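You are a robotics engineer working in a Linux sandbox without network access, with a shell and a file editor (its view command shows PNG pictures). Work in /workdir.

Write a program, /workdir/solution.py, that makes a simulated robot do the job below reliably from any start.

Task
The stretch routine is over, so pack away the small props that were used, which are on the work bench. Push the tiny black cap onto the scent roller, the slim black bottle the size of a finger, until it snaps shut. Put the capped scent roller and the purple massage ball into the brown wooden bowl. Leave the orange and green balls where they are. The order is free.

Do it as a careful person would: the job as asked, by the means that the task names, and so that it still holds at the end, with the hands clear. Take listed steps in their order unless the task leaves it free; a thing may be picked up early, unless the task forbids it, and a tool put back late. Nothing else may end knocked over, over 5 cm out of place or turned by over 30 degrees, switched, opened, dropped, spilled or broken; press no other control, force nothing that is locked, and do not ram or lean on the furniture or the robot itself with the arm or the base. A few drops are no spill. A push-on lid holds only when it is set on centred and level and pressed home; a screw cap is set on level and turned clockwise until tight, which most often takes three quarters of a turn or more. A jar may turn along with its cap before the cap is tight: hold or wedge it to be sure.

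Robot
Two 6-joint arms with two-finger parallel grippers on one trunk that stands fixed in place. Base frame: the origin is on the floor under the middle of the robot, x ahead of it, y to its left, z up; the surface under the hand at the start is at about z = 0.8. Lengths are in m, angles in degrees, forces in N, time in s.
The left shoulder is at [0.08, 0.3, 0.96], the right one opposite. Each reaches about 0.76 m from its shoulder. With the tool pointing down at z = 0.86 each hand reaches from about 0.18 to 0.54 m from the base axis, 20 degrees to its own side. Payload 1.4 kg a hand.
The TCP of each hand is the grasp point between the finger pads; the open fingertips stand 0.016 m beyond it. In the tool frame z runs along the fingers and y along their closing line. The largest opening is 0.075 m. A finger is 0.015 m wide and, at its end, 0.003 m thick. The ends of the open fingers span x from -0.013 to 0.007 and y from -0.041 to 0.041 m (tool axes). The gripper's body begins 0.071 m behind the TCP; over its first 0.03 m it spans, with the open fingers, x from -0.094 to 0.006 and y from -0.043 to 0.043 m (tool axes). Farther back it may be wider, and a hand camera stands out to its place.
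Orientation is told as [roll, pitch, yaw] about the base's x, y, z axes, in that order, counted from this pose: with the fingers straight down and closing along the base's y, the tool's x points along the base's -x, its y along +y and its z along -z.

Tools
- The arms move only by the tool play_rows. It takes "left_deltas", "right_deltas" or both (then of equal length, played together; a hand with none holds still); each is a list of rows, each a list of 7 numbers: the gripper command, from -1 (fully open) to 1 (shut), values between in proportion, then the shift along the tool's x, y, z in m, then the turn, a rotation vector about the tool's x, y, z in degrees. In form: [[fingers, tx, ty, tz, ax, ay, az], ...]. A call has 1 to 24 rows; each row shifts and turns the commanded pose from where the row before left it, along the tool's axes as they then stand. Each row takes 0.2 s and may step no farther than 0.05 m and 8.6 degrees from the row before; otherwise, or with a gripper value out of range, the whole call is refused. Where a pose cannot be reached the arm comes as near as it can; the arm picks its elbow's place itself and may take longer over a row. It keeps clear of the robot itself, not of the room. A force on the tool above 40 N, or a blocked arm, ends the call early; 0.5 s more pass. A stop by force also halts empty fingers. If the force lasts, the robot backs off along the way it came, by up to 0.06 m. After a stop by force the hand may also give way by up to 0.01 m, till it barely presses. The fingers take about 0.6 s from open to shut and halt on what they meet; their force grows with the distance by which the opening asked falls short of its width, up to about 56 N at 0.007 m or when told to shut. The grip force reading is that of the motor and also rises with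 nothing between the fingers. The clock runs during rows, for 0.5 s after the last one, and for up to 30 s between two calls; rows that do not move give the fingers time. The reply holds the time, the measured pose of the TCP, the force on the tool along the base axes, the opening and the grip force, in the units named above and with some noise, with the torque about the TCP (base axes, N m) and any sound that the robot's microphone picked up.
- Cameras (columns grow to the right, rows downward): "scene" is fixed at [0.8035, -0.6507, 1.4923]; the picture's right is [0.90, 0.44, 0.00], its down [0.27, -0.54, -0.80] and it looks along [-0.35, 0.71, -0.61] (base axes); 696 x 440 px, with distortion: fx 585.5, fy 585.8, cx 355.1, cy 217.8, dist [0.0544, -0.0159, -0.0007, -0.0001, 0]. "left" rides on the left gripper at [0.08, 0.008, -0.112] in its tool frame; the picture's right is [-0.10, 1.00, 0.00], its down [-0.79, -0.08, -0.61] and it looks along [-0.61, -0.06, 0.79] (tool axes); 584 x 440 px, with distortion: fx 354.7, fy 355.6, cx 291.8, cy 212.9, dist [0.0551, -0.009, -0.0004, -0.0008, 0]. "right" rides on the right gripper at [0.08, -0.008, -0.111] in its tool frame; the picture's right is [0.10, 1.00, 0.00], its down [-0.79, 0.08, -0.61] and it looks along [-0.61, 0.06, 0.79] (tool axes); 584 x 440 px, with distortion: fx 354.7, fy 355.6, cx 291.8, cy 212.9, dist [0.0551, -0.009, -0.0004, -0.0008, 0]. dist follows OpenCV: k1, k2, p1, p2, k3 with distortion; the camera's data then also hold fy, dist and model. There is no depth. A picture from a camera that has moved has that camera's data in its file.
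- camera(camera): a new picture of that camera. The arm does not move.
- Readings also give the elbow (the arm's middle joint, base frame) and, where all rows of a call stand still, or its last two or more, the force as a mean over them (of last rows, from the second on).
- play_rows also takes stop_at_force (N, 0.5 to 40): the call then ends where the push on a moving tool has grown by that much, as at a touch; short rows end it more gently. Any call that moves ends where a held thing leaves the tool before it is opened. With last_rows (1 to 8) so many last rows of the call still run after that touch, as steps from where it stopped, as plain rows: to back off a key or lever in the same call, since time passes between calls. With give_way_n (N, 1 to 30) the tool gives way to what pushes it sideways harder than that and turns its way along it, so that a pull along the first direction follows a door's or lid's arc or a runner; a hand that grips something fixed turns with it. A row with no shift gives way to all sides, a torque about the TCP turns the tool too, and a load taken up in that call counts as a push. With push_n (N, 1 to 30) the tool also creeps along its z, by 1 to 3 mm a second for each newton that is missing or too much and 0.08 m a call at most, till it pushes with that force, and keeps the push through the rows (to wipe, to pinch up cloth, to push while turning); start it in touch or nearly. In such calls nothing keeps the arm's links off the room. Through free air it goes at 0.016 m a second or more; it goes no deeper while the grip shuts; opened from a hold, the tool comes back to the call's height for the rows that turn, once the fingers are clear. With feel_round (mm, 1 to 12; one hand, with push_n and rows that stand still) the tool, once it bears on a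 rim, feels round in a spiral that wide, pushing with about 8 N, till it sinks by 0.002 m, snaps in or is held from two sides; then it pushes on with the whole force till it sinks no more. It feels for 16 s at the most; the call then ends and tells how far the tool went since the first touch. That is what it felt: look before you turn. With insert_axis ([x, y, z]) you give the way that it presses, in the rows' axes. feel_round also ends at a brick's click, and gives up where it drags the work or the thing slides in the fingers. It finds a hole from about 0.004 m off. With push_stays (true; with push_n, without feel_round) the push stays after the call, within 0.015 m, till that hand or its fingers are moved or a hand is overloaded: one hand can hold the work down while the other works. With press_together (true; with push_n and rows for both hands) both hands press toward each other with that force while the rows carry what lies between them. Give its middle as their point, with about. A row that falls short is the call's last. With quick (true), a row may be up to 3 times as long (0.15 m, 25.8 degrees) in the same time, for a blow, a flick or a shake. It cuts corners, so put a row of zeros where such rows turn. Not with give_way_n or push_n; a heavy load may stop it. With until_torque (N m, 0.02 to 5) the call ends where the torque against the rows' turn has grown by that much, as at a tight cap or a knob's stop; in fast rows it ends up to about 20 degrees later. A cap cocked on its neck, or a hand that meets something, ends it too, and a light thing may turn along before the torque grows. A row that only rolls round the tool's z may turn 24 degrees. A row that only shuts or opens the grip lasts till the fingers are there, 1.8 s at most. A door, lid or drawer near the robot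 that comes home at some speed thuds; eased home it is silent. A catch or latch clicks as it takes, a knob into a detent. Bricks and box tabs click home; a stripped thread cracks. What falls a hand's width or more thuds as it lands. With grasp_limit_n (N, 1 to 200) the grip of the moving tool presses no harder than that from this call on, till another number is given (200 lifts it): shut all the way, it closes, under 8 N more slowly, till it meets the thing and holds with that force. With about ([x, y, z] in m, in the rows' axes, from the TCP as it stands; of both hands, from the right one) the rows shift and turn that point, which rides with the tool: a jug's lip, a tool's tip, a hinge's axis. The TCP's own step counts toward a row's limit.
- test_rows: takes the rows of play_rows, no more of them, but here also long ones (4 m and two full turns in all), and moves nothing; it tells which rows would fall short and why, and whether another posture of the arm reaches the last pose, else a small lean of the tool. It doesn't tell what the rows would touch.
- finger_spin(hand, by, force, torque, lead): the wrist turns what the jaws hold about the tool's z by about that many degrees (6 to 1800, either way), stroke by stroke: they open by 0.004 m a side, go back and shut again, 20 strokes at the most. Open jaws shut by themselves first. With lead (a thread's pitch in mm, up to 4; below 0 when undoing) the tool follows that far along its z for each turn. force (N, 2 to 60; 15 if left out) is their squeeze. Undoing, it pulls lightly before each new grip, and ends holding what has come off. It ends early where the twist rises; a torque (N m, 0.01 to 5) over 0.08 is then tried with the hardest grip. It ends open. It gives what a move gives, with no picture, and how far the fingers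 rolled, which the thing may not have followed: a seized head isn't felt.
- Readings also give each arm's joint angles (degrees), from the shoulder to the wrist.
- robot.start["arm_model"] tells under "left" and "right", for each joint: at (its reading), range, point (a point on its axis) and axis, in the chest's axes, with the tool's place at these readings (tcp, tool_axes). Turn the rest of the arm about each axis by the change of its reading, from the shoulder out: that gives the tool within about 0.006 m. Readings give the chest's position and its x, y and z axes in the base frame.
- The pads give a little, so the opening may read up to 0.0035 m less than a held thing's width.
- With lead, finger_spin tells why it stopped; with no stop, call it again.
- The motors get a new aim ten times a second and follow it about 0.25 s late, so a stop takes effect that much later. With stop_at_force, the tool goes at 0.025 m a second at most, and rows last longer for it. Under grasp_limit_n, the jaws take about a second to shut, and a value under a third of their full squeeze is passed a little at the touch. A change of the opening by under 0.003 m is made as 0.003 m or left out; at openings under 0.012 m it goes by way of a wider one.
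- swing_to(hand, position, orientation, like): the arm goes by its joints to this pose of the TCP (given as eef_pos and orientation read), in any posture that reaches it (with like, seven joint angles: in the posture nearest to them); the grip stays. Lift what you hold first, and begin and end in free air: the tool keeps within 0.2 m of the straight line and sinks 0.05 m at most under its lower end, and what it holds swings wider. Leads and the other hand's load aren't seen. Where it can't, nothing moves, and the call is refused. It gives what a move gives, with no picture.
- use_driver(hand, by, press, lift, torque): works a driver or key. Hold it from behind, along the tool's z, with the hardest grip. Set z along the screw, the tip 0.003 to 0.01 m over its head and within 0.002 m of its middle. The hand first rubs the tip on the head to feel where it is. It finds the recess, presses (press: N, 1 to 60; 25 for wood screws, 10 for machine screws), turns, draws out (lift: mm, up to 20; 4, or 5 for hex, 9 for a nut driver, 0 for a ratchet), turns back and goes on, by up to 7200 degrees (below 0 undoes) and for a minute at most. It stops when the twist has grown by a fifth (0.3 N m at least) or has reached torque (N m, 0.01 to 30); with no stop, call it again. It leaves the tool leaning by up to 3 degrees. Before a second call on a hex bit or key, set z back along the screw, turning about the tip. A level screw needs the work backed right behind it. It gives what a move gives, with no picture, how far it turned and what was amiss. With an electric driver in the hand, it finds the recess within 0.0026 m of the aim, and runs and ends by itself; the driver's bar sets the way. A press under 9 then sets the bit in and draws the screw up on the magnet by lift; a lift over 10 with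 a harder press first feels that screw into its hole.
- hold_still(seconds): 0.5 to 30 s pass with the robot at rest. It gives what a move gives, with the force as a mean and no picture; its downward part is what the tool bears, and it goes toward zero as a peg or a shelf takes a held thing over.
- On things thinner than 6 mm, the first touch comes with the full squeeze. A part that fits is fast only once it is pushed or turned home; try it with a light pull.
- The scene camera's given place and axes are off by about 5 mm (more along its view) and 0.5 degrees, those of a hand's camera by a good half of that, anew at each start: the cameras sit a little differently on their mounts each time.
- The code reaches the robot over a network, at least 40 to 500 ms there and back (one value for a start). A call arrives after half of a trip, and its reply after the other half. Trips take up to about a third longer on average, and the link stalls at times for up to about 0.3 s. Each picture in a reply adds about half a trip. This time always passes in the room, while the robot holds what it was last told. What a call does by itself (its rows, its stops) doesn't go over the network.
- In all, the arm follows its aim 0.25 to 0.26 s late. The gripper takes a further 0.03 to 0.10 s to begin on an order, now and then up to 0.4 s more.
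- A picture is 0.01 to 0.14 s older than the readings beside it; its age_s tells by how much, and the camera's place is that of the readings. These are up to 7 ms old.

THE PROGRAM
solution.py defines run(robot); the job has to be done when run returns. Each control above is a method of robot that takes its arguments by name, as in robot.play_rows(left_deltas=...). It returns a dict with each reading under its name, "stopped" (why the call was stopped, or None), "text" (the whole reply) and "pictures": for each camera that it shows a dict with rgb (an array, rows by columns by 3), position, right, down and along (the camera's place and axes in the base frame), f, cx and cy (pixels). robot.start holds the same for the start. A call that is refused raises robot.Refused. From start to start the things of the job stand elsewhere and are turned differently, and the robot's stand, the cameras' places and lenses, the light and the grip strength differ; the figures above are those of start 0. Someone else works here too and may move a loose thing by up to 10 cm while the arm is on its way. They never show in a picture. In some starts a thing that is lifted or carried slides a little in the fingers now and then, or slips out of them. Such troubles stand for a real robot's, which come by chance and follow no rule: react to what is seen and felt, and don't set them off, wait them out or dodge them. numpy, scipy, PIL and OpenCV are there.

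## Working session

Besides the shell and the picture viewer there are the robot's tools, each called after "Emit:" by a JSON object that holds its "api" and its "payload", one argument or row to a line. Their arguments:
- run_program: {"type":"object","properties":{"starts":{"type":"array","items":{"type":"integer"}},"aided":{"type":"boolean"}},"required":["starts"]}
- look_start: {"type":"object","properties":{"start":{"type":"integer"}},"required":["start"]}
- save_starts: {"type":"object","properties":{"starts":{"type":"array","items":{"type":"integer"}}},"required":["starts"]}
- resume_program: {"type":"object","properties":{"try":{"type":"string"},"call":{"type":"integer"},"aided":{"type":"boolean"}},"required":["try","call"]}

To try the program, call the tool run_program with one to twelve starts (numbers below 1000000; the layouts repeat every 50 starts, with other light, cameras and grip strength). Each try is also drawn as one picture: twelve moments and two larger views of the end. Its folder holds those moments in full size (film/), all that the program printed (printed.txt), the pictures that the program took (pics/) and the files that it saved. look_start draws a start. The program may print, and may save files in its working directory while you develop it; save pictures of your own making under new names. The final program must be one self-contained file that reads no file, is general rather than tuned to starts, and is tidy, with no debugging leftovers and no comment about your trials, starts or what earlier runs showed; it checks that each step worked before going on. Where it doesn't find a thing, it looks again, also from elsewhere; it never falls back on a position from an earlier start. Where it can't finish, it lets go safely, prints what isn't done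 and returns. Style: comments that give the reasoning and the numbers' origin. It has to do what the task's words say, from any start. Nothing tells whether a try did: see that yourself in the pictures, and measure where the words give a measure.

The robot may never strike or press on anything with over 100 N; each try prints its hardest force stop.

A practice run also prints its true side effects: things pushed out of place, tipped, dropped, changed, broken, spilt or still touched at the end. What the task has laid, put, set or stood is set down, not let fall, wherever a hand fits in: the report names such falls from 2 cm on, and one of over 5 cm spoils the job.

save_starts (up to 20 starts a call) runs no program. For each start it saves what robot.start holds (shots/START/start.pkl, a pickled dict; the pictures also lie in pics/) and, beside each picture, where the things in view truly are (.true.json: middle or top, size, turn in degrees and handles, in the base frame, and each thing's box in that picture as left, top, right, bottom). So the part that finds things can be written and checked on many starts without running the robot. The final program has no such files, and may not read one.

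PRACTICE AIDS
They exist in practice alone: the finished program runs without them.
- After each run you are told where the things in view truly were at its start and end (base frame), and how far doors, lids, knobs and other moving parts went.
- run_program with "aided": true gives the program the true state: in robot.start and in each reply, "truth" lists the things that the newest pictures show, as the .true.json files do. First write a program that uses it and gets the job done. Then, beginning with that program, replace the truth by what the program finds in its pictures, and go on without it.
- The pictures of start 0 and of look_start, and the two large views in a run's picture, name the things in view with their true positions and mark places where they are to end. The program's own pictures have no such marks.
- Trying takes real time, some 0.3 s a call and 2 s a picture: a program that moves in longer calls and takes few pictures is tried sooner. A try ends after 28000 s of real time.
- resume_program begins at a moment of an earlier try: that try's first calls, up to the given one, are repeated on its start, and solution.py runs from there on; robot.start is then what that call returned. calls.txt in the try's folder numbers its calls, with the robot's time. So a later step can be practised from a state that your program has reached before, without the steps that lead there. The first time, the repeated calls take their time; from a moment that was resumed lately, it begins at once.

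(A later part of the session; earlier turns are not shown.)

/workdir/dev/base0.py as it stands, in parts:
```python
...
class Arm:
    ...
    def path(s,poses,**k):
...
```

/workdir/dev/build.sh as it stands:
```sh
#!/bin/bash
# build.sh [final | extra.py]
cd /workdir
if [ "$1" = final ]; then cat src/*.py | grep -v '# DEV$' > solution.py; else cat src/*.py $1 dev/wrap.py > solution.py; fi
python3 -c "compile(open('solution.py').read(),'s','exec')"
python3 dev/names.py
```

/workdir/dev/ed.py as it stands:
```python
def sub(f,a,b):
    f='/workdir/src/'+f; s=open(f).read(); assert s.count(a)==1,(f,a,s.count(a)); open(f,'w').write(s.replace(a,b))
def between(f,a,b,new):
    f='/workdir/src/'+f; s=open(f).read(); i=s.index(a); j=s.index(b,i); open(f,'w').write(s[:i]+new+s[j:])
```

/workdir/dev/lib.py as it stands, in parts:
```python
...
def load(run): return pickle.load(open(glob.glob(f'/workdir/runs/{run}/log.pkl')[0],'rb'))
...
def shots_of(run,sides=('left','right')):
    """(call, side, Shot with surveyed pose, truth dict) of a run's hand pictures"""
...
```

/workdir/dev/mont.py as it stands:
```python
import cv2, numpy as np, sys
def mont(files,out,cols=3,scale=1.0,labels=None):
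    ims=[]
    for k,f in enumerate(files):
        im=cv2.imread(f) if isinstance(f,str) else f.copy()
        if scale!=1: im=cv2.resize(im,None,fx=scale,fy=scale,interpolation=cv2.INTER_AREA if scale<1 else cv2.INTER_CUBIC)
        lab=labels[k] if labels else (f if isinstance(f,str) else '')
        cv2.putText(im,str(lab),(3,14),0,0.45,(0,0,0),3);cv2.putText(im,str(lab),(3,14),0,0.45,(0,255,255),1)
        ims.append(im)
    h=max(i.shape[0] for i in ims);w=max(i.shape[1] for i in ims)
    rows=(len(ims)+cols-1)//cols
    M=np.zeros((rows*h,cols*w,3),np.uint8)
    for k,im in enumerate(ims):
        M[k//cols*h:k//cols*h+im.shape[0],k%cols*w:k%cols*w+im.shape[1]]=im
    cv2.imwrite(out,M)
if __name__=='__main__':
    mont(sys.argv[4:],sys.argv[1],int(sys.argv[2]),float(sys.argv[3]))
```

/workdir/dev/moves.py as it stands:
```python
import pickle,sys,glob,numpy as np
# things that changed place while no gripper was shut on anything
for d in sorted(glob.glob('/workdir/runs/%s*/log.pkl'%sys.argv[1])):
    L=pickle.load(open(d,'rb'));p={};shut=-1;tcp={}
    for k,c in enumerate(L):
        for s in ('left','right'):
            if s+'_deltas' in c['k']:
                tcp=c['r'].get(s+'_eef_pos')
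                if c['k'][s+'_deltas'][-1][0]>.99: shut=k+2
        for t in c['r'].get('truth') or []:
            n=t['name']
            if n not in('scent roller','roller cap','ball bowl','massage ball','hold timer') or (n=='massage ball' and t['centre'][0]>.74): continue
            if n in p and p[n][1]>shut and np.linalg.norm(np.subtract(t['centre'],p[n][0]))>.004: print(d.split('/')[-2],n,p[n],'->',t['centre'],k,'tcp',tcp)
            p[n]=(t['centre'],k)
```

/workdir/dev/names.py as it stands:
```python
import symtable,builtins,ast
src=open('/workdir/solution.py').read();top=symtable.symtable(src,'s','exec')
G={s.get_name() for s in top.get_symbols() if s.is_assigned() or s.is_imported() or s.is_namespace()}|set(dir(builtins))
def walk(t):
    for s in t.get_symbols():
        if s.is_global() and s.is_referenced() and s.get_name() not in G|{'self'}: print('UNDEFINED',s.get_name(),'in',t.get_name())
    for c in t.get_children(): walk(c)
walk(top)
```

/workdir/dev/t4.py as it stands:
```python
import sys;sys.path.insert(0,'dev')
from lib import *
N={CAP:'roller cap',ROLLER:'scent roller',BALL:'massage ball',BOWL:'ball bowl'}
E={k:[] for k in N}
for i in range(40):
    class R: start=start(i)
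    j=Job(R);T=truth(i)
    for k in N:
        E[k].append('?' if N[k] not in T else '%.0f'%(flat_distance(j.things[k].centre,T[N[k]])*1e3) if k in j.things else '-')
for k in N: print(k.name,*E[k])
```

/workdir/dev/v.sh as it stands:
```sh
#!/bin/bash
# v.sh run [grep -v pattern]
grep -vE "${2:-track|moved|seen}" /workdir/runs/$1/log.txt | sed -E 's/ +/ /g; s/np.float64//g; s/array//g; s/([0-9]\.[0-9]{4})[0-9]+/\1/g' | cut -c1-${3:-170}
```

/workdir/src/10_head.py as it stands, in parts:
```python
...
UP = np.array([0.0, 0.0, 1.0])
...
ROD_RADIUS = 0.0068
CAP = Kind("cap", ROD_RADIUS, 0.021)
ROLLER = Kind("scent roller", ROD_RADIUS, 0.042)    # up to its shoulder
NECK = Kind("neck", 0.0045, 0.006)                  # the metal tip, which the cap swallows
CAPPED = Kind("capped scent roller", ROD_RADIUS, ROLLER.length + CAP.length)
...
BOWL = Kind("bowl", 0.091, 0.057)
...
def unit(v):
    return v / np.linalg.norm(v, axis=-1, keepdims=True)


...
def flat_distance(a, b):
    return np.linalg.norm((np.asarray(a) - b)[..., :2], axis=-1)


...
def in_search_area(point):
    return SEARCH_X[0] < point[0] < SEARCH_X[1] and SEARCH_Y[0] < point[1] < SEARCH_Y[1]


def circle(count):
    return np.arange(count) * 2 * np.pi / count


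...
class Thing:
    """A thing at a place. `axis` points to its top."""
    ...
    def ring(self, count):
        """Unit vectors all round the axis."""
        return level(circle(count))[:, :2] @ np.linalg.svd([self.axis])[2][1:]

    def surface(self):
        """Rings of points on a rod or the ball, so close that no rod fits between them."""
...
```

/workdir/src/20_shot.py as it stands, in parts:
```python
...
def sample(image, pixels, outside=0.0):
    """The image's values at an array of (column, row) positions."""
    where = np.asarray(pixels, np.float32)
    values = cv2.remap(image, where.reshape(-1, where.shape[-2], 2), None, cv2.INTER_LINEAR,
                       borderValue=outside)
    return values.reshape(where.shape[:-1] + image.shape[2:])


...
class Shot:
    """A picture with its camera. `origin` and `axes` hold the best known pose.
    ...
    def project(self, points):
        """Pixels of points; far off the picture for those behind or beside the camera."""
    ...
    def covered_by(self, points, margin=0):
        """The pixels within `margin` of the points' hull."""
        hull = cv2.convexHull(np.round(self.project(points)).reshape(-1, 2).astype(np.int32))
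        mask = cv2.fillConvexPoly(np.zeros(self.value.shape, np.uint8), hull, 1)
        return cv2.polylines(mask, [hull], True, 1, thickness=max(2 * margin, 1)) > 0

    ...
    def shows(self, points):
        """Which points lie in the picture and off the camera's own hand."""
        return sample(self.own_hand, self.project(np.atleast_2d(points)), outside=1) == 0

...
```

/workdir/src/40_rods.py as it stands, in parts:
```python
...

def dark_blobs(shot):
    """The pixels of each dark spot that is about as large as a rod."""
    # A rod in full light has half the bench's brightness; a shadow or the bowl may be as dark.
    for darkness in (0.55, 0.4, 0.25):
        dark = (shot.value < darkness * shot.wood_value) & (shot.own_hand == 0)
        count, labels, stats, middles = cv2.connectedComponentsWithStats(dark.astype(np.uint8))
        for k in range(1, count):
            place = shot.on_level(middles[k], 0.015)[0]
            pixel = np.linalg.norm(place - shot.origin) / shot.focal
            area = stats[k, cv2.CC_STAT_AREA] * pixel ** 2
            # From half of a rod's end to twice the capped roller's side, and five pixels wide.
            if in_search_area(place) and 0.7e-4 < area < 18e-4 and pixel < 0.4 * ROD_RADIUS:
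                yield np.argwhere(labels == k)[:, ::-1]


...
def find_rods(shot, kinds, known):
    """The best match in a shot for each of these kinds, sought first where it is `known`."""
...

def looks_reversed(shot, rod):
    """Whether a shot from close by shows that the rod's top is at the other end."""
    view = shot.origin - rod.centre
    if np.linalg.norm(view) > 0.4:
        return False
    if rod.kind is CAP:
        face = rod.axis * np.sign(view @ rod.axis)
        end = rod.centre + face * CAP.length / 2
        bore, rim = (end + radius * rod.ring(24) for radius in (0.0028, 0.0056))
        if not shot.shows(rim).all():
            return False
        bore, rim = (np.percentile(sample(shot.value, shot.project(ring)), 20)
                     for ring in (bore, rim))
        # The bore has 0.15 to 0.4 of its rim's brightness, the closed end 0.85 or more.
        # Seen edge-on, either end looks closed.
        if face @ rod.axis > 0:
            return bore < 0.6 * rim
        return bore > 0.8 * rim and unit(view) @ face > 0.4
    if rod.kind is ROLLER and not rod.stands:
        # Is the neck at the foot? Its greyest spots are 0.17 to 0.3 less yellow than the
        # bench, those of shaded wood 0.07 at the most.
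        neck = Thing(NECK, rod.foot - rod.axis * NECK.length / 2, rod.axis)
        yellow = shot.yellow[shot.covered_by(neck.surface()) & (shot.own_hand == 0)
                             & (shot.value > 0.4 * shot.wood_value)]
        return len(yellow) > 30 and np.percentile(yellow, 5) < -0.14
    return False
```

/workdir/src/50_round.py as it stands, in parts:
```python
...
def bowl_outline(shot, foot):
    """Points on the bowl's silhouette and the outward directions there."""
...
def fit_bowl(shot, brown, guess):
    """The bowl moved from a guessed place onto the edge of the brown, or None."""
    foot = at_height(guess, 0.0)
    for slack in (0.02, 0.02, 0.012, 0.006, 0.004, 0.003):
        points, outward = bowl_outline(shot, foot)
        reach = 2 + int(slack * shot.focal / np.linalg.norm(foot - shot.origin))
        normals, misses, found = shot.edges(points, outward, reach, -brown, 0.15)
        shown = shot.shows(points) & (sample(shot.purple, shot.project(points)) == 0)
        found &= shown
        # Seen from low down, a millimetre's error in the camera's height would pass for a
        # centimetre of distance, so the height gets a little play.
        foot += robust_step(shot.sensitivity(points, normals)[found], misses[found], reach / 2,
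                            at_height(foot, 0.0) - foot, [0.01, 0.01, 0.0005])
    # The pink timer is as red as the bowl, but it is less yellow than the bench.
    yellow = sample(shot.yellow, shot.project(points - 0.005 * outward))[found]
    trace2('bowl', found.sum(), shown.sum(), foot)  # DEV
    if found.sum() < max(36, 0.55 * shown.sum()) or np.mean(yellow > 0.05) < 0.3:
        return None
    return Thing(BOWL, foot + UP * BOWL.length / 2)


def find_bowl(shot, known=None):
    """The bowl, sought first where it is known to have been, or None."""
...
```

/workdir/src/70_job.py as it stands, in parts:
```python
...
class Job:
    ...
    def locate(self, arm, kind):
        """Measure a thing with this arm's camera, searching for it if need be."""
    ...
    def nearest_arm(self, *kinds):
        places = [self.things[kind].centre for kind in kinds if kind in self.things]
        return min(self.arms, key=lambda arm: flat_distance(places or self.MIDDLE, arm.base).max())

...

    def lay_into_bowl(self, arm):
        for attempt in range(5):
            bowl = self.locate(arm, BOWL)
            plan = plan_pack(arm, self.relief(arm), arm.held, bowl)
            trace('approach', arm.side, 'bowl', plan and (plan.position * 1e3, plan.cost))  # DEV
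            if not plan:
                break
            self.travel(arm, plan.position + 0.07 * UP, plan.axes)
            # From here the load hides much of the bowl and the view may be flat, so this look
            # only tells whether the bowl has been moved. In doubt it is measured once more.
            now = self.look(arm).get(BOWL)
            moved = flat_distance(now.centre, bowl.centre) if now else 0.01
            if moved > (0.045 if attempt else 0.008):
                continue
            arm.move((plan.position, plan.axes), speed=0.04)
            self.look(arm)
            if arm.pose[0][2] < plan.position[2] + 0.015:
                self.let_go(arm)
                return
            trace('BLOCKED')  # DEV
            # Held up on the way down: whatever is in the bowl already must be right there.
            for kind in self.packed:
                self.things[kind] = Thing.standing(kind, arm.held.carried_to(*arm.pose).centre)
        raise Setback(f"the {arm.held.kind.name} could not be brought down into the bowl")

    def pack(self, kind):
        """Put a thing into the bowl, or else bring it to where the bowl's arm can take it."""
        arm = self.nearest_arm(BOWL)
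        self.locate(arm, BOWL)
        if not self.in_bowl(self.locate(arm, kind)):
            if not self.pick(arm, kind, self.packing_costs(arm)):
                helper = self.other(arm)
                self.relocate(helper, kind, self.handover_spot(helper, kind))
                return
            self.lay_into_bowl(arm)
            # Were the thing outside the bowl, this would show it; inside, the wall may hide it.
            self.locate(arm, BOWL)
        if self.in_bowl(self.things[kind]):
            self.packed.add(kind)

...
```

Emit:
{"api": "run_program", "payload": {
  "starts": [7,4,16,21],
  "aided": true
}}

```text
start 7: the program ran to its end; ended at 1054 s after 559 calls; force stops 0; side effects: none; picture: runs/027_start7/film.png
truly, at the start (base frame, m): scent roller middle [0.529, -0.092, 0.824], turned 83.0 degrees; massage ball middle [0.519, -0.023, 0.831], turned 154.0 degrees; ball bowl middle [0.552, 0.164, 0.828], turned 15.0 degrees; roller cap middle [0.45, -0.22, 0.81], turned 0.0 degrees; add key middle [0.581, -0.405, 0.859], slid to -0.0 (shut 0.0, open 0.002); start key middle [0.581, -0.445, 0.859], slid to -0.0 (shut 0.0, open 0.002); hold timer middle [0.575, -0.445, 0.829], turned -90.0 degrees; clear key middle [0.581, -0.485, 0.859], slid to -0.0 (shut 0.0, open 0.002); yoga block middle [0.665, 0.385, 0.838], turned -9.0 degrees; strap ring middle [0.547, -0.545, 0.802], turned 0.0 degrees; sponge middle [0.675, -0.425, 0.816]; mat spray trigger middle [0.76, -0.419, 0.98], turned to -0.0 degrees (shut 0.0, open 20.0); mat spray middle [0.79, -0.415, 0.912], turned 8.0 degrees
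truly, at the end (base frame, m): massage ball middle [0.535, 0.167, 0.837], turned -124.0 degrees; ball bowl middle [0.552, 0.164, 0.828], turned 15.0 degrees; start key middle [0.581, -0.445, 0.859], slid to -0.0 (shut 0.0, open 0.002); add key middle [0.581, -0.405, 0.859], slid to -0.0 (shut 0.0, open 0.002); clear key middle [0.581, -0.485, 0.859], slid to -0.0 (shut 0.0, open 0.002); hold timer middle [0.575, -0.445, 0.829], turned -90.0 degrees; strap ring middle [0.547, -0.545, 0.802], turned 0.0 degrees; yoga block middle [0.665, 0.385, 0.838], turned -9.0 degrees; sponge middle [0.675, -0.425, 0.816]
truly, parts that move: add key slides from 0 (shut) to 2 (open) mm: -0 at the start, -0 to -0 on the way, -0 at the end; start key slides from 0 (shut) to 2 (open) mm: -0 at the start, -0 to -0 on the way, -0 at the end; clear key slides from 0 (shut) to 2 (open) mm: -0 at the start, -0 to -0 on the way, -0 at the end; mat spray trigger turns from 0 (shut) to 20 (open) degrees: -0 at the start, -0 to -0 on the way, -0 at the end; middle bench drawer slides from 0 (shut) to 360 (open) mm: 0 at the start, 0 to 0 on the way, 0 at the end
Setback: the right arm stopped: test drop.
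Setback: the right arm stopped: test drop.
Setback: the left arm stopped: test drop.
Setback: the capped scent roller is nowhere to be seen.
Setback: the capped scent roller is nowhere to be seen.
Setback: the left arm stopped: test drop.
Setback: the capped scent roller is nowhere to be seen.
Setback: the capped scent roller is nowhere to be seen.
Setback: the capped scent roller is nowhere to be seen.
Not done: the capped scent roller is not in the bowl.

start 4: the program ran to its end; ended at 522 s after 305 calls; force stops 0; side effects: none; picture: runs/027_start4/film.png
truly, at the start (base frame, m): scent roller middle [0.584, -0.17, 0.824], turned 0.0 degrees; massage ball middle [0.496, -0.034, 0.831], turned -21.0 degrees; ball bowl middle [0.584, 0.18, 0.828], turned 0.0 degrees; roller cap middle [0.65, -0.17, 0.81], turned 0.0 degrees; add key middle [0.781, -0.355, 0.859], slid to -0.0 (shut 0.0, open 0.002); hold timer middle [0.775, -0.395, 0.829], turned -90.0 degrees; start key middle [0.781, -0.395, 0.859], slid to -0.0 (shut 0.0, open 0.002); clear key middle [0.781, -0.435, 0.859], slid to -0.0 (shut 0.0, open 0.002)
truly, at the end (base frame, m): scent roller middle [0.614, 0.171, 0.813], turned -155.0 degrees; massage ball middle [0.56, 0.186, 0.837], turned -6.0 degrees; ball bowl middle [0.584, 0.18, 0.828], turned 0.0 degrees; roller cap middle [0.602, 0.197, 0.813], turned -156.0 degrees
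truly, parts that move: add key slides from 0 (shut) to 2 (open) mm: -0 at the start, -0 to -0 on the way, -0 at the end; start key slides from 0 (shut) to 2 (open) mm: -0 at the start, -0 to -0 on the way, -0 at the end; clear key slides from 0 (shut) to 2 (open) mm: -0 at the start, -0 to -0 on the way, -0 at the end; middle bench drawer slides from 0 (shut) to 360 (open) mm: 0 at the start, 0 to 0 on the way, 0 at the end
Setback: the right arm stopped: test drop.
Setback: the left arm stopped: test drop.
Setback: the left arm stopped: test drop.

start 16: the program ran to its end; ended at 623 s after 336 calls; force stops 0; side effects: none; picture: runs/027_start16/film.png
truly, at the start (base frame, m): scent roller middle [0.576, -0.157, 0.824], turned -88.0 degrees; massage ball middle [0.56, 0.026, 0.831], turned 8.0 degrees; ball bowl middle [0.624, 0.226, 0.828], turned -175.0 degrees; roller cap middle [0.5, -0.12, 0.81], turned 0.0 degrees; hold timer middle [0.625, -0.345, 0.829], turned -90.0 degrees; yoga block middle [0.715, 0.485, 0.838], turned -9.0 degrees; stretch strap middle [0.781, -0.499, 0.819], its own corners [[0.618, -0.465, 0.802], [0.811, -0.52, 0.801], [0.811, -0.52, 0.841], [0.618, -0.425, 0.802]], 21% lying open
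truly, at the end (base frame, m): scent roller middle [0.627, 0.248, 0.813], turned -20.0 degrees; massage ball middle [0.584, 0.232, 0.837], turned 7.0 degrees; ball bowl middle [0.624, 0.226, 0.828], turned -175.0 degrees; strap ring middle [0.597, -0.445, 0.802], turned 0.0 degrees; hold timer middle [0.625, -0.345, 0.829], turned -90.0 degrees; roller cap middle [0.617, 0.221, 0.813], turned -20.0 degrees; yoga block middle [0.715, 0.485, 0.838], turned -9.0 degrees
truly, parts that move: add key slides from 0 (shut) to 2 (open) mm: -0 at the start, -0 to -0 on the way, -0 at the end; start key slides from 0 (shut) to 2 (open) mm: -0 at the start, -0 to -0 on the way, -0 at the end; clear key slides from 0 (shut) to 2 (open) mm: -0 at the start, -0 to -0 on the way, -0 at the end; mat spray trigger turns from 0 (shut) to 20 (open) degrees: -0 at the start, -0 to -0 on the way, -0 at the end; middle bench drawer slides from 0 (shut) to 360 (open) mm: 0 at the start, 0 to 0 on the way, 0 at the end
Setback: the right arm stopped: test drop.
Setback: the right arm stopped: test drop.
Setback: the left arm stopped: test drop.
Setback: the left arm stopped: test drop.
Setback: the capped scent roller is nowhere to be seen.

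start 21: the program ran to its end; ended at 350 s after 196 calls; force stops 0; side effects: none; picture: runs/027_start21/film.png
truly, at the start (base frame, m): scent roller middle [0.681, -0.222, 0.824], turned -125.0 degrees; massage ball middle [0.501, 0.016, 0.831], turned 4.0 degrees; ball bowl middle [0.677, 0.191, 0.828], turned -55.0 degrees; roller cap middle [0.5, -0.17, 0.81], turned 0.0 degrees; add key middle [0.631, -0.355, 0.859], slid to -0.0 (shut 0.0, open 0.002); hold timer middle [0.625, -0.395, 0.829], turned -90.0 degrees; start key middle [0.631, -0.395, 0.859], slid to -0.0 (shut 0.0, open 0.002); clear key middle [0.631, -0.435, 0.859], slid to -0.0 (shut 0.0, open 0.002); strap ring middle [0.597, -0.495, 0.802], turned 0.0 degrees; sponge middle [0.725, -0.375, 0.816]; yoga block middle [0.715, 0.435, 0.838], turned -9.0 degrees; middle bench drawer middle [0.55, 0.0, 0.668], slid to 0.0 (shut 0.0, open 0.36); mat spray trigger middle [0.81, -0.369, 0.98], turned to -0.0 degrees (shut 0.0, open 20.0)
truly, at the end (base frame, m): scent roller middle [0.605, -0.249, 0.807], turned -70.0 degrees; massage ball middle [0.673, 0.194, 0.837], turned 45.0 degrees; ball bowl middle [0.677, 0.191, 0.828], turned -55.0 degrees; strap ring middle [0.597, -0.495, 0.802], turned 0.0 degrees; clear key middle [0.631, -0.435, 0.859], slid to -0.0 (shut 0.0, open 0.002); start key middle [0.631, -0.395, 0.859], slid to -0.0 (shut 0.0, open 0.002); hold timer middle [0.625, -0.395, 0.829], turned -90.0 degrees; add key middle [0.631, -0.355, 0.859], slid to -0.0 (shut 0.0, open 0.002); roller cap middle [0.5, -0.17, 0.81], turned 0.0 degrees; yoga block middle [0.715, 0.435, 0.838], turned -9.0 degrees; sponge middle [0.725, -0.375, 0.816]
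truly, parts that move: add key slides from 0 (shut) to 2 (open) mm: -0 at the start, -0 to -0 on the way, -0 at the end; start key slides from 0 (shut) to 2 (open) mm: -0 at the start, -0 to -0 on the way, -0 at the end; clear key slides from 0 (shut) to 2 (open) mm: -0 at the start, -0 to -0 on the way, -0 at the end; middle bench drawer slides from 0 (shut) to 360 (open) mm: 0 at the start, 0 to 0 on the way, 0 at the end; mat spray trigger turns from 0 (shut) to 20 (open) degrees: -0 at the start, -0 to -0 on the way, -0 at the end
Setback: the right arm stopped: test drop.
Setback: the scent roller was not where it had seemed to be.
Setback: the scent roller was not where it had seemed to be.
Setback: the left arm stopped: test drop.
Setback: the scent roller was not where it had seemed to be.
Setback: the scent roller was not where it had seemed to be.
Setback: the scent roller was not where it had seemed to be.
Not done: the scent roller is neither capped nor in the bowl.
```

```bash
cd /workdir; cat > dev/path.py <<'E'
import pickle,sys,numpy as np
L=pickle.load(open('/workdir/runs/%s/log.pkl'%sys.argv[1],'rb'));p=None;a,b=int(sys.argv[3]),int(sys.argv[4])
for k,c in enumerate(L):
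    for t in c['r'].get('truth') or []:
        if a<=k<=b and t['name']==sys.argv[2] and (p is None or np.linalg.norm(np.subtract(t['centre'],p))>.003): p=t['centre'];print(k,p,t['tilt'],end='; ')
print()
E
for s in 7 16; do dev/v.sh 027_start$s 'track|moved|HELD' 120 | sed -n '/DROP capped/,$p' | grep -E 'capped|DROP' | head -12; k=$(grep 'DROP capped' runs/027_start$s/log.txt | sed -E 's/^\[([0-9]+).*/\1/'); python3 dev/path.py 027_start$s 'scent roller' $k 999; done; dev/v.sh 027_start21 'track|moved|HELD|locate' 120 | sed -n '/DROP scent/,$p' | head -16;  python3 dev/path.py 027_start21 'scent roller' 0 999
```

```text
[177 319s] DROP capped scent roller stopped in row 1 (left hand): the force on the tool changed by as much as was asked;
[180 324s] ROUND ['capped scent roller', 'purple ball']
[184 330s] locate left capped scent roller
[223 387s] seen capped LYING[259. -29.] e[93. 23.];
[242 417s] SETBACK the capped scent roller is nowhere to be seen
[242 417s] ROUND ['capped scent roller', 'purple ball']
[244 420s] locate left capped scent roller
[273 466s] seen bowl[551. 163.] e[-1. -1.]; purple[522. -23.] e[ 3. -0.]; capped LYING[ 799. -394.] e[ 633. -342.];
[275 469s] seen purple[520. -22.] e[1. 1.]; capped LYING[ 796. -395.] e[ 630. -343.];
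[275 469s] approach left capped scent roller None
[275 469s] relocate capped scent roller [ 0.43 -0.09 0.8 ]
[275 469s] locate right capped scent roller
177 [0.511, -0.043, 0.906] 13; 178 [0.253, -0.075, 0.793] 97; 179 [0.166, -0.052, 0.053] 90; 
[201 364s] DROP capped scent roller stopped in row 1 (left hand): the force on the tool changed by as much as was asked;
[204 369s] ROUND ['capped scent roller', 'purple ball']
[209 379s] locate left capped scent roller
[211 383s] seen capped[486. -50.] e[2. 0.];
[211 383s] approach left capped scent roller (([480.37, -43.71, 857.63]), (9.0977))
[214 396s] seen capped[486. -49.] e[2. 1.];
[216 399s] seen purple[583. 20.] e[23. -6.]; capped[487. -50.] e[3. 0.];
[233 435s] seen bowl[621. 228.] e[-3. 2.]; purple[563. 25.] e[ 3. -1.]; capped LYING[631. 241.] e[ 4. -7.];
[235 437s] seen bowl[621. 228.] e[-3. 2.]; purple[564. 25.] e[ 4. -1.]; capped LYING[631. 241.] e[ 4. -7.];
[237 441s] seen bowl[622. 224.] e[-2. -2.]; purple[564. 26.] e[ 4. -0.]; capped LYING[631. 244.] e[ 4. -4.];
[240 446s] seen bowl[898. -13.] e[ 274. -239.]; purple[563. 27.] e[3. 1.]; capped LYING[ 847. -291.] e[ 220. -539.];
[249 462s] DROP purple ball stopped in row 1 (left hand): the force on the tool changed by as much as was asked; the com
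201 [0.484, -0.046, 0.851] 9; 202 [0.484, -0.05, 0.824] 0; 221 [0.483, -0.05, 0.846] 0; 222 [0.473, 0.311, 0.912] 54; 225 [0.625, 0.251, 0.889] 71; 228 [0.627, 0.248, 0.82] 71; 230 [0.627, 0.248, 0.813] 90; 
[21 35s] DROP scent roller stopped in row 1 (right hand): the force on the tool changed by as much as was asked; the com
[24 40s] SETBACK the right arm stopped: test drop
[24 40s] ROUND ['cap', 'purple ball']
[28 47s] seen cap[ 502. -170.] e[2. 0.]; scent LYING[ 610. -249.] e[ 5. -0.];
[30 51s] seen purple[505. 17.] e[4. 1.]; cap[ 501. -170.] e[1. 0.];
[32 54s] seen scent LYING[ 610. -249.] e[ 5. -0.]; cap[ 501. -170.] e[1. 0.];
[34 57s] seen purple[504. 19.] e[3. 3.]; cap[ 501. -170.] e[1. 0.]; scent LYING[ 610. -249.] e[ 5. -0.];
[36 60s] seen scent LYING[ 610. -249.] e[ 5. -0.];
[36 60s] approach right scent roller (([ 598.16, -253.25, 816.38]), (7.6575))
[39 67s] seen scent LYING[ 612. -248.] e[7. 1.];
[39 67s] approach right scent roller (([ 608.45, -249.5 , 818.36]), (32.0720))
[41 70s] seen scent LYING[ 611. -248.] e[6. 1.];
[41 70s] approach right scent roller (([ 599.09, -252.59, 816.38]), (7.5989))
[43 73s] seen scent LYING[ 612. -248.] e[7. 1.];
[43 73s] approach right scent roller (([ 609. , -249.37, 818.36]), (32.0809))
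[45 76s] seen scent LYING[ 611. -248.] e[6. 1.];
0 [0.681, -0.222, 0.824] 0; 19 [0.681, -0.222, 0.846] 0; 20 [0.638, -0.238, 0.845] 0; 22 [0.605, -0.249, 0.807] 90; 
```

```bash
cd /workdir/dev; cat > t38.py <<'E'
from lib import *
ims=[];labs=[]
def mark(s,*ps):
    im=s.rgb[...,::-1].copy()
    for p in ps: cv2.circle(im,tuple(s.project(np.array(p)).astype(int)),22,(0,255,0),1)
    return im
for name,side,ks in (('027_start16','left',{240:[[.898,-.013,.83],[.847,-.291,.807]]}),('027_start7','left',{223:[[.259,-.029,.807]],275:[[.796,-.395,.807]]}),('027_start21','right',{39:[],41:[]})):
  for k,_,s,T in shots_of(name,(side,)):
    if k in ks: ims.append(mark(s,*ks[k]));labs.append('%s %d h%.2f'%(name,k,s.origin[2]-.8))
    if k>=max(ks): break
mont(ims,'/tmp/m.png',3,.75,labs)
E
python3 t38.py
```

```text
(no output)
```

View /tmp/m.png

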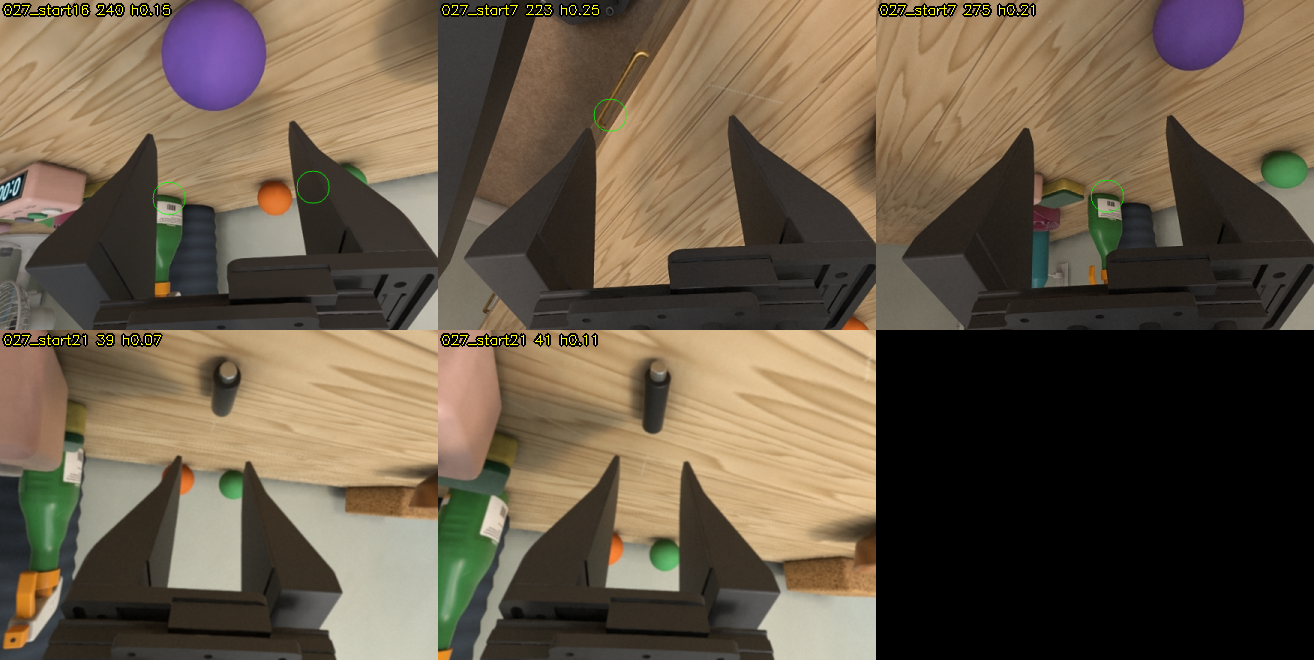

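```bash
cd /workdir/dev; cat > /tmp/e.py <<'E'
import sys;sys.path.insert(0,'/workdir/dev')
from ed import *
s=open('/workdir/src/40_rods.py').read();i=s.index('def looks_reversed')
open('/workdir/src/40_rods.py','w').write(s[:i]+'''def looks_reversed(shot, rod):
    """Whether the end that faces a camera close by shows that the rod is the other way round."""
    view = shot.origin - rod.centre
    top_faces = view @ rod.axis > 0
    end, face = (rod.top, rod.axis) if top_faces else (rod.foot, -rod.axis)
    neck = Thing(NECK, end + face * NECK.length / 2, face).surface()
    if np.linalg.norm(view) > 0.4 or not shot.shows(neck).all():
        return False
    if rod.kind is CAP:
        bore, rim = (np.percentile(sample(shot.value, shot.project(end + radius * rod.ring(24))), 20)
                     for radius in (0.0028, 0.0056))
        # The bore has 0.15 to 0.4 of its rim's brightness, the closed end 0.85 or more.
        # Seen edge-on, either end looks closed.
        return bore < 0.6 * rim if top_faces else bore > 0.8 * rim and unit(view) @ face > 0.4
    if rod.kind is ROLLER and not rod.stands:
        # The neck's greyest spots are over 0.2 less yellow than the bench, shaded wood 0.07.
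        yellow = shot.yellow[shot.covered_by(neck) & (shot.value > 0.4 * shot.wood_value)]
        return top_faces != (len(yellow) > 20 and np.percentile(yellow, 5) < -0.14)
    return False


''')
E
python3 /tmp/e.py; cat > t39.py <<'E'
from lib import *
out=[];last=[None]
def trace2(*a): last[0]=a
import lib;lib.trace2=trace2
for name in sys.argv[2:]:
  done=[];L=load(name);snap=min([k for k,c in enumerate(L) if 'snap' in str(c['r'].get('heard'))]+[9999])
  shots=list(shots_of(name));sc=Shot(L[0]['r']['pictures']['scene']);sc.tool=(0,0,1);shots.append((0,'scene',sc,shots[0][3]))
  for k,side,s,T in shots:
    if any(np.linalg.norm(s.origin-o)<.02 for o in done): continue
    done.append(s.origin)
    for kind,r in find_rods(s,[CAPPED] if k>snap else [CAP,ROLLER],{}).items():
        if side!='scene' and s.tool[2]<.015 and np.linalg.norm(s.project(r.centre)-s.project(s.tool[0]))<150: continue
        px=s.project(np.linspace(r.foot,r.top,9)[2:-2]);e=flat_distance(r.centre,T.get('roller cap' if kind is CAP else 'scent roller',UP))
        out.append(dict(run=name,k=k,side=side,kind=kind.name,e=e,c=r.centre,st=r.stands,score=r.score,red=np.median(sample(s.red,px)),yel=np.median(sample(s.yellow,px)),val=np.median(sample(s.value,px))/s.wood_value,far=flat_distance(r.centre,s.origin)/(.25+3*(s.origin[2]-.8))))
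    b=find_bowl(s)
    if b:
        m=s.covered_by(bowl_outline(s,b.foot)[0]);v=m&(s.own_hand==0)&(s.purple==0)
        out.append(dict(run=name,k=k,side=side,kind='bowl',e=flat_distance(b.centre,T['ball bowl']),c=b.centre,found=last[0][1],shown=last[0][2],fill=np.mean((s.brown&(s.red>.08))[v]),far=flat_distance(b.centre,s.origin)/(.25+3*(s.origin[2]-.8))))
pickle.dump(out,open(sys.argv[1],'wb'))
E
R=$(cd ../runs; ls -d 02[3-7]_*); export OMP_NUM_THREADS=1; time (python3 t39.py /tmp/a.pkl $(echo "$R" | awk 'NR%2') & python3 t39.py /tmp/b.pkl $(echo "$R" | awk 'NR%2==0'); wait)
cat > t40.py <<'E'
import pickle,numpy as np
np.set_printoptions(precision=2,suppress=True)
D=[d for f in 'ab' for d in pickle.load(open('/tmp/%s.pkl'%f,'rb')) if d['far']<1]
for nm,keys in (('rod',('score','red','yel','val')),('bowl',('found','shown','fill'))):
    S=[d for d in D if (d['kind']=='bowl')==(nm=='bowl')];G=[d for d in S if d['e']<.03]
    print(nm,len(G),len(S)-len(G))
    for k in keys: print('  ',k,np.percentile([d[k] for d in G],[0,1,5,50,95,99,100]))
    for d in [d for d in S if d['e']>=.03][:24]: print('  F',d['run'],d['k'],d['side'][0],d['kind'][:6],d['c'][:2],'e%.2f'%d['e'],d.get('st',''),np.array([d[k] for k in keys]))
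E
python3 t40.py
```

```text
rod 449 9
   score [0.76 0.76 0.83 1.06 1.09 1.09 1.09]
   red [-0.09 -0.07 -0.06  0.02  0.04  0.05  0.07]
   yel [-0.29 -0.28 -0.26 -0.05  0.05  0.09  0.13]
   val [0.14 0.16 0.18 0.23 0.38 0.52 0.62]
  F 024_start2 0 s cap [0.24 0.28] e0.45 False [ 0.98  0.05 -0.09  0.35]
  F 024_start4 37 r scent  [ 0.99 -0.34] e0.51 False [ 0.81 -0.77  0.44  0.41]
  F 027_start16 77 r cap [ 0.42 -0.16] e0.06 True [ 1.06  0.03 -0.14  0.24]
  F 027_start16 82 r cap [ 0.42 -0.16] e0.06 True [ 1.06 -0.    0.04  0.2 ]
  F 027_start16 84 r cap [ 0.42 -0.16] e0.06 True [ 1.06  0.   -0.04  0.18]
  F 027_start16 240 l capped [ 0.85 -0.29] e0.58 False [ 0.87 -0.84  0.45  0.38]
  F 024_start55 0 s cap [ 0.3  -0.02] e0.30 False [ 0.83  0.05 -0.03  0.14]
  F 027_start21 78 l scent  [ 0.84 -0.35] e0.26 False [ 0.94 -0.8   0.45  0.38]
  F 027_start7 223 l capped [ 0.26 -0.03] e0.10 False [0.81 0.03 0.01 0.56]
bowl 190 4
   found [ 36.    36.89  39.45  79.5  146.   146.   147.  ]
   shown [ 36.    37.78  40.    80.5  146.   146.   148.  ]
   fill [0.64 0.77 0.92 0.97 0.99 1.   1.  ]
  F 023_start10 22 r bowl [0.61 0.17] e0.09  [36.   65.    0.83]
  F 025_start0 26 r bowl [0.57 0.11] e0.06  [ 81.   117.     0.77]
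  F 027_start16 240 l bowl [ 0.9  -0.01] e0.36  [36.   61.    0.08]
  F 023_start5 136 l bowl [0.8 0.1] e0.05  [66.   67.    0.93]
real	2m21.018s
user	4m5.022s
sys	0m4.510s
```

```bash
cd /workdir/dev; cat > /tmp/e.py <<'E'
import sys;sys.path.insert(0,'/workdir/dev')
from ed import *
sub('40_rods.py','''def dark_blobs(shot):
    """The pixels of each dark spot that is about as large as a rod."""''','''def dark_blobs(shot):
    """The pixels of each black spot that is about as large as a rod."""''')
sub('40_rods.py','''            if in_search_area(place) and 0.7e-4 < area < 18e-4 and pixel < 0.4 * ROD_RADIUS:
                yield''','''            fits = 0.7e-4 < area < 18e-4 and pixel < 0.4 * ROD_RADIUS
            # Black has a redness within 0.1; the spray bottle's dark green has -0.8.
            if fits and in_search_area(place) and abs(np.median(shot.red[labels == k])) < 0.25:
                yield''')
sub('50_round.py','''    # The pink timer is as red as the bowl, but it is less yellow than the bench.
    yellow = sample(shot.yellow, shot.project(points - 0.005 * outward))[found]
    trace2('bowl', found.sum(), shown.sum(), foot)  # DEV
    if found.sum() < max(36, 0.55 * shown.sum()) or np.mean(yellow > 0.05) < 0.3:
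        return None
''','''    if found.sum() < max(36, 0.55 * shown.sum()):
        return None
    within = brown[shot.covered_by(points) & (shot.own_hand == 0) & (shot.purple == 0)]
    # The pink timer is as red as the bowl, but it is less yellow than the bench.
    yellow = sample(shot.yellow, shot.project(points - 0.005 * outward))[found]
    if np.mean(within > 0) < 0.6 or np.mean(yellow > 0.05) < 0.3:
        return None
''')
sub('70_job.py','''    def lay_into_bowl(self, arm):
        for attempt in range(5):
            bowl = self.locate(arm, BOWL)
''','''    def lay_into_bowl(self, arm, bowl):
        self.things[BOWL] = bowl
        for attempt in range(5):
            if attempt:
                bowl = self.locate(arm, BOWL)
''')
sub('70_job.py','''        arm = self.nearest_arm(BOWL)
        self.locate(arm, BOWL)
''','''        arm = self.nearest_arm(BOWL)
        bowl = self.locate(arm, BOWL)
''')
sub('70_job.py','self.lay_into_bowl(arm)','self.lay_into_bowl(arm, bowl)')
E
python3 /tmp/e.py; python3 t4.py; cd ..; dev/build.sh dev/x_drop.py
```

```text
cap 7 - 450 14 13 9 9 2 5 10 3 3 11 - 8 6 7 5 6 6 - 7 4 11 6 6 4 1 11 11 6 - - 8 19 6 8 14 7 5
scent roller 6 8 12 14 14 7 9 1 3 9 4 3 13 9 8 6 7 4 8 6 17 5 4 10 6 5 5 3 11 11 7 3 5 6 18 7 6 13 7 5
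purple ball 15 5 16 17 13 6 2 4 11 7 9 6 15 16 2 4 6 4 10 10 18 9 7 10 9 14 7 2 6 10 3 3 8 9 23 5 13 20 11 3
bowl 8 11 20 10 2 10 14 5 3 9 3 4 8 9 11 7 13 10 17 3 16 7 4 5 4 4 3 6 8 9 6 3 5 8 21 11 5 12 4 9
```

Emit:
{"api": "run_program", "payload": {
  "starts": [21,22,25,28],
  "aided": true
}}

```text
start 21: the program ran to its end; ended at 303 s after 161 calls; force stops 0; side effects: none; picture: runs/028_start21/film.png
truly, at the start (base frame, m): scent roller middle [0.681, -0.222, 0.824], turned -125.0 degrees; massage ball middle [0.501, 0.016, 0.831], turned 4.0 degrees; ball bowl middle [0.677, 0.191, 0.828], turned -55.0 degrees; roller cap middle [0.5, -0.17, 0.81], turned 0.0 degrees; add key middle [0.631, -0.355, 0.859], slid to -0.0 (shut 0.0, open 0.002); hold timer middle [0.625, -0.395, 0.829], turned -90.0 degrees; start key middle [0.631, -0.395, 0.859], slid to -0.0 (shut 0.0, open 0.002); clear key middle [0.631, -0.435, 0.859], slid to -0.0 (shut 0.0, open 0.002); strap ring middle [0.597, -0.495, 0.802], turned 0.0 degrees; sponge middle [0.725, -0.375, 0.816]; yoga block middle [0.715, 0.435, 0.838], turned -9.0 degrees; middle bench drawer middle [0.55, 0.0, 0.668], slid to 0.0 (shut 0.0, open 0.36); mat spray trigger middle [0.81, -0.369, 0.98], turned to -0.0 degrees (shut 0.0, open 20.0)
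truly, at the end (base frame, m): scent roller middle [0.726, -0.245, 0.807], turned -63.0 degrees; massage ball middle [0.669, 0.191, 0.837], turned 41.0 degrees; ball bowl middle [0.677, 0.191, 0.828], turned -55.0 degrees; strap ring middle [0.597, -0.495, 0.802], turned 0.0 degrees; clear key middle [0.631, -0.435, 0.859], slid to -0.0 (shut 0.0, open 0.002); start key middle [0.631, -0.395, 0.859], slid to -0.0 (shut 0.0, open 0.002); hold timer middle [0.625, -0.395, 0.829], turned -90.0 degrees; add key middle [0.631, -0.355, 0.859], slid to -0.0 (shut 0.0, open 0.002); roller cap middle [0.5, -0.17, 0.81], turned 0.0 degrees; yoga block middle [0.715, 0.435, 0.838], turned -9.0 degrees; sponge middle [0.725, -0.375, 0.816]
truly, parts that move: add key slides from 0 (shut) to 2 (open) mm: -0 at the start, -0 to -0 on the way, -0 at the end; start key slides from 0 (shut) to 2 (open) mm: -0 at the start, -0 to -0 on the way, -0 at the end; clear key slides from 0 (shut) to 2 (open) mm: -0 at the start, -0 to -0 on the way, -0 at the end; middle bench drawer slides from 0 (shut) to 360 (open) mm: 0 at the start, 0 to 0 on the way, 0 at the end; mat spray trigger turns from 0 (shut) to 20 (open) degrees: -0 at the start, -0 to -0 on the way, -0 at the end
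Setback: the right arm stopped: test drop.
Setback: the scent roller is out of reach.
Setback: the scent roller is out of reach.
Setback: the left arm stopped: test drop.
Setback: the scent roller is out of reach.
Setback: the scent roller is out of reach.
Setback: the scent roller is out of reach.
Not done: the scent roller is neither capped nor in the bowl.

start 22: the program ran to its end; ended at 1317 s after 605 calls; force stops 0; side effects: none; picture: runs/028_start22/film.png
truly, at the start (base frame, m): scent roller middle [0.629, -0.143, 0.824], turned -88.0 degrees; massage ball middle [0.495, 0.019, 0.831], turned 90.0 degrees; ball bowl middle [0.505, 0.18, 0.828], turned 0.0 degrees; roller cap middle [0.55, -0.17, 0.81], turned 0.0 degrees; hold timer middle [0.675, -0.395, 0.829], turned -90.0 degrees; yoga block middle [0.765, 0.435, 0.838], turned -9.0 degrees; middle bench drawer middle [0.6, 0.0, 0.668], slid to 0.0 (shut 0.0, open 0.36)
truly, at the end (base frame, m): scent roller middle [0.509, 0.19, 0.813], turned -106.0 degrees; ball bowl middle [0.505, 0.181, 0.828], turned 0.0 degrees; roller cap middle [0.537, 0.183, 0.813], turned 74.0 degrees; strap ring middle [0.647, -0.495, 0.802], turned 0.0 degrees; clear key middle [0.681, -0.435, 0.859], slid to -0.0 (shut 0.0, open 0.002); start key middle [0.681, -0.395, 0.859], slid to -0.0 (shut 0.0, open 0.002); hold timer middle [0.675, -0.395, 0.829], turned -90.0 degrees; add key middle [0.681, -0.355, 0.859], slid to -0.0 (shut 0.0, open 0.002)
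truly, parts that move: middle bench drawer slides from 0 (shut) to 360 (open) mm: 0 at the start, 0 to 0 on the way, 0 at the end; add key slides from 0 (shut) to 2 (open) mm: -0 at the start, -0 to -0 on the way, -0 at the end; start key slides from 0 (shut) to 2 (open) mm: -0 at the start, -0 to -0 on the way, -0 at the end; clear key slides from 0 (shut) to 2 (open) mm: -0 at the start, -0 to -0 on the way, -0 at the end; mat spray trigger turns from 0 (shut) to 20 (open) degrees: -0 at the start, -0 to -0 on the way, -0 at the end
Setback: the right arm stopped: test drop.
Setback: the right arm stopped: test drop.
Setback: the left arm stopped: test drop.
Setback: the left arm stopped: test drop.
Setback: the purple ball is nowhere to be seen.
Setback: the purple ball is nowhere to be seen.
Setback: the purple ball is nowhere to be seen.
Setback: the purple ball is nowhere to be seen.
Setback: the purple ball is nowhere to be seen.
Not done: the purple ball is not in the bowl.

start 25: the program ran to its end; ended at 368 s after 188 calls; force stops 0; side effects: none; picture: runs/028_start25/film.png
truly, at the start (base frame, m): scent roller middle [0.547, -0.109, 0.824], turned -173.0 degrees; massage ball middle [0.385, -0.106, 0.831], turned 35.0 degrees; ball bowl middle [0.59, 0.177, 0.828], turned -8.0 degrees; roller cap middle [0.45, -0.22, 0.81], turned 0.0 degrees; add key middle [0.581, -0.405, 0.859], slid to -0.0 (shut 0.0, open 0.002); start key middle [0.581, -0.445, 0.859], slid to -0.0 (shut 0.0, open 0.002); hold timer middle [0.575, -0.445, 0.829], turned -90.0 degrees; clear key middle [0.581, -0.485, 0.859], slid to -0.0 (shut 0.0, open 0.002); yoga block middle [0.665, 0.385, 0.838], turned -9.0 degrees; sponge middle [0.675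, -0.425, 0.816]; mat spray trigger middle [0.76, -0.419, 0.98], turned to -0.0 degrees (shut 0.0, open 20.0); mat spray middle [0.79, -0.415, 0.912], turned 8.0 degrees
truly, at the end (base frame, m): scent roller middle [0.561, 0.164, 0.813], turned 43.0 degrees; massage ball middle [0.569, 0.206, 0.837], turned 39.0 degrees; ball bowl middle [0.59, 0.177, 0.828], turned -8.0 degrees; start key middle [0.581, -0.445, 0.859], slid to -0.0 (shut 0.0, open 0.002); add key middle [0.581, -0.405, 0.859], slid to -0.0 (shut 0.0, open 0.002); clear key middle [0.581, -0.485, 0.859], slid to -0.0 (shut 0.0, open 0.002); hold timer middle [0.575, -0.445, 0.829], turned -90.0 degrees; strap ring middle [0.547, -0.545, 0.802], turned 0.0 degrees; roller cap middle [0.541, 0.185, 0.813], turned -137.0 degrees; yoga block middle [0.665, 0.385, 0.838], turned -9.0 degrees; sponge middle [0.675, -0.425, 0.816]
truly, parts that move: add key slides from 0 (shut) to 2 (open) mm: -0 at the start, -0 to -0 on the way, -0 at the end; start key slides from 0 (shut) to 2 (open) mm: -0 at the start, -0 to -0 on the way, -0 at the end; clear key slides from 0 (shut) to 2 (open) mm: -0 at the start, -0 to -0 on the way, -0 at the end; mat spray trigger turns from 0 (shut) to 20 (open) degrees: -0 at the start, -0 to -0 on the way, -0 at the end; middle bench drawer slides from 0 (shut) to 360 (open) mm: 0 at the start, 0 to 0 on the way, 0 at the end
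Setback: the right arm stopped: test drop.
Setback: the left arm stopped: test drop.
Setback: the left arm stopped: test drop.

start 28: the program ran to its end; ended at 496 s after 217 calls; force stops 0; side effects: none; picture: runs/028_start28/film.png
truly, at the start (base frame, m): scent roller middle [0.652, -0.131, 0.824], turned 81.0 degrees; massage ball middle [0.403, -0.08, 0.831], turned -69.0 degrees; ball bowl middle [0.572, 0.158, 0.828], turned -109.0 degrees; roller cap middle [0.45, -0.17, 0.81], turned 0.0 degrees; add key middle [0.581, -0.355, 0.859], slid to -0.0 (shut 0.0, open 0.002); start key middle [0.581, -0.395, 0.859], slid to -0.0 (shut 0.0, open 0.002); hold timer middle [0.575, -0.395, 0.829], turned -90.0 degrees; clear key middle [0.581, -0.435, 0.859], slid to -0.0 (shut 0.0, open 0.002); strap ring middle [0.547, -0.495, 0.802], turned 0.0 degrees; sponge middle [0.675, -0.375, 0.816]; yoga block middle [0.665, 0.435, 0.838], turned -9.0 degrees; mat spray trigger middle [0.76, -0.369, 0.98], turned to -0.0 degrees (shut 0.0, open 20.0); mat spray middle [0.79, -0.365, 0.912], turned 8.0 degrees; stretch strap middle [0.731, -0.549, 0.819], its own corners [[0.568, -0.515, 0.802], [0.761, -0.57, 0.801], [0.761, -0.57, 0.841], [0.568, -0.475, 0.802]], 21% lying open
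truly, at the end (base frame, m): scent roller middle [0.593, 0.151, 0.813], turned 74.0 degrees; massage ball middle [0.529, 0.168, 0.837], turned -60.0 degrees; ball bowl middle [0.572, 0.158, 0.828], turned -109.0 degrees; clear key middle [0.581, -0.435, 0.859], slid to -0.0 (shut 0.0, open 0.002); strap ring middle [0.547, -0.495, 0.802], turned 0.0 degrees; start key middle [0.581, -0.395, 0.859], slid to -0.0 (shut 0.0, open 0.002); hold timer middle [0.575, -0.395, 0.829], turned -90.0 degrees; add key middle [0.581, -0.355, 0.859], slid to -0.0 (shut 0.0, open 0.002); yoga block middle [0.665, 0.435, 0.838], turned -9.0 degrees; sponge middle [0.675, -0.375, 0.816]; roller cap middle [0.565, 0.159, 0.813], turned 73.0 degrees
truly, parts that move: add key slides from 0 (shut) to 2 (open) mm: -0 at the start, -0 to -0 on the way, -0 at the end; start key slides from 0 (shut) to 2 (open) mm: -0 at the start, -0 to -0 on the way, -0 at the end; clear key slides from 0 (shut) to 2 (open) mm: -0 at the start, -0 to -0 on the way, -0 at the end; mat spray trigger turns from 0 (shut) to 20 (open) degrees: -0 at the start, -0 to -0 on the way, -0 at the end; middle bench drawer slides from 0 (shut) to 360 (open) mm: 0 at the start, 0 to 0 on the way, 0 at the end
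Setback: the right arm stopped: test drop.
Setback: the right arm stopped: test drop.
Setback: the left arm stopped: test drop.
Setback: the left arm stopped: test drop.
```

```bash
cd /workdir; python3 dev/path.py 028_start22 'massage ball' 250 999 | cut -c1-400; python3 dev/moves.py 028 | cut -c1-170 | head; dev/build.sh
```

```text
250 [0.495, 0.019, 0.831] 0; 250 [0.885, -0.14, 0.831] 0; 250 [0.885, -0.02, 0.831] 0; 251 [0.495, 0.019, 0.831] 0; 251 [0.885, -0.14, 0.831] 0; 251 [0.885, -0.02, 0.831] 0; 252 [0.495, 0.019, 0.831] 0; 252 [0.885, -0.14, 0.831] 0; 252 [0.885, -0.02, 0.831] 0; 253 [0.495, 0.019, 0.831] 0; 253 [0.885, -0.14, 0.831] 0; 253 [0.885, -0.02, 0.831] 0; 254 [0.495, 0.019, 0.831] 0; 254 [0.885, -0.14, 0.83
028_start21 scent roller ([0.647, -0.215, 0.807], 37) -> [0.726, -0.245, 0.807] 38 tcp [0.6451, -0.2236, 0.8503]
```

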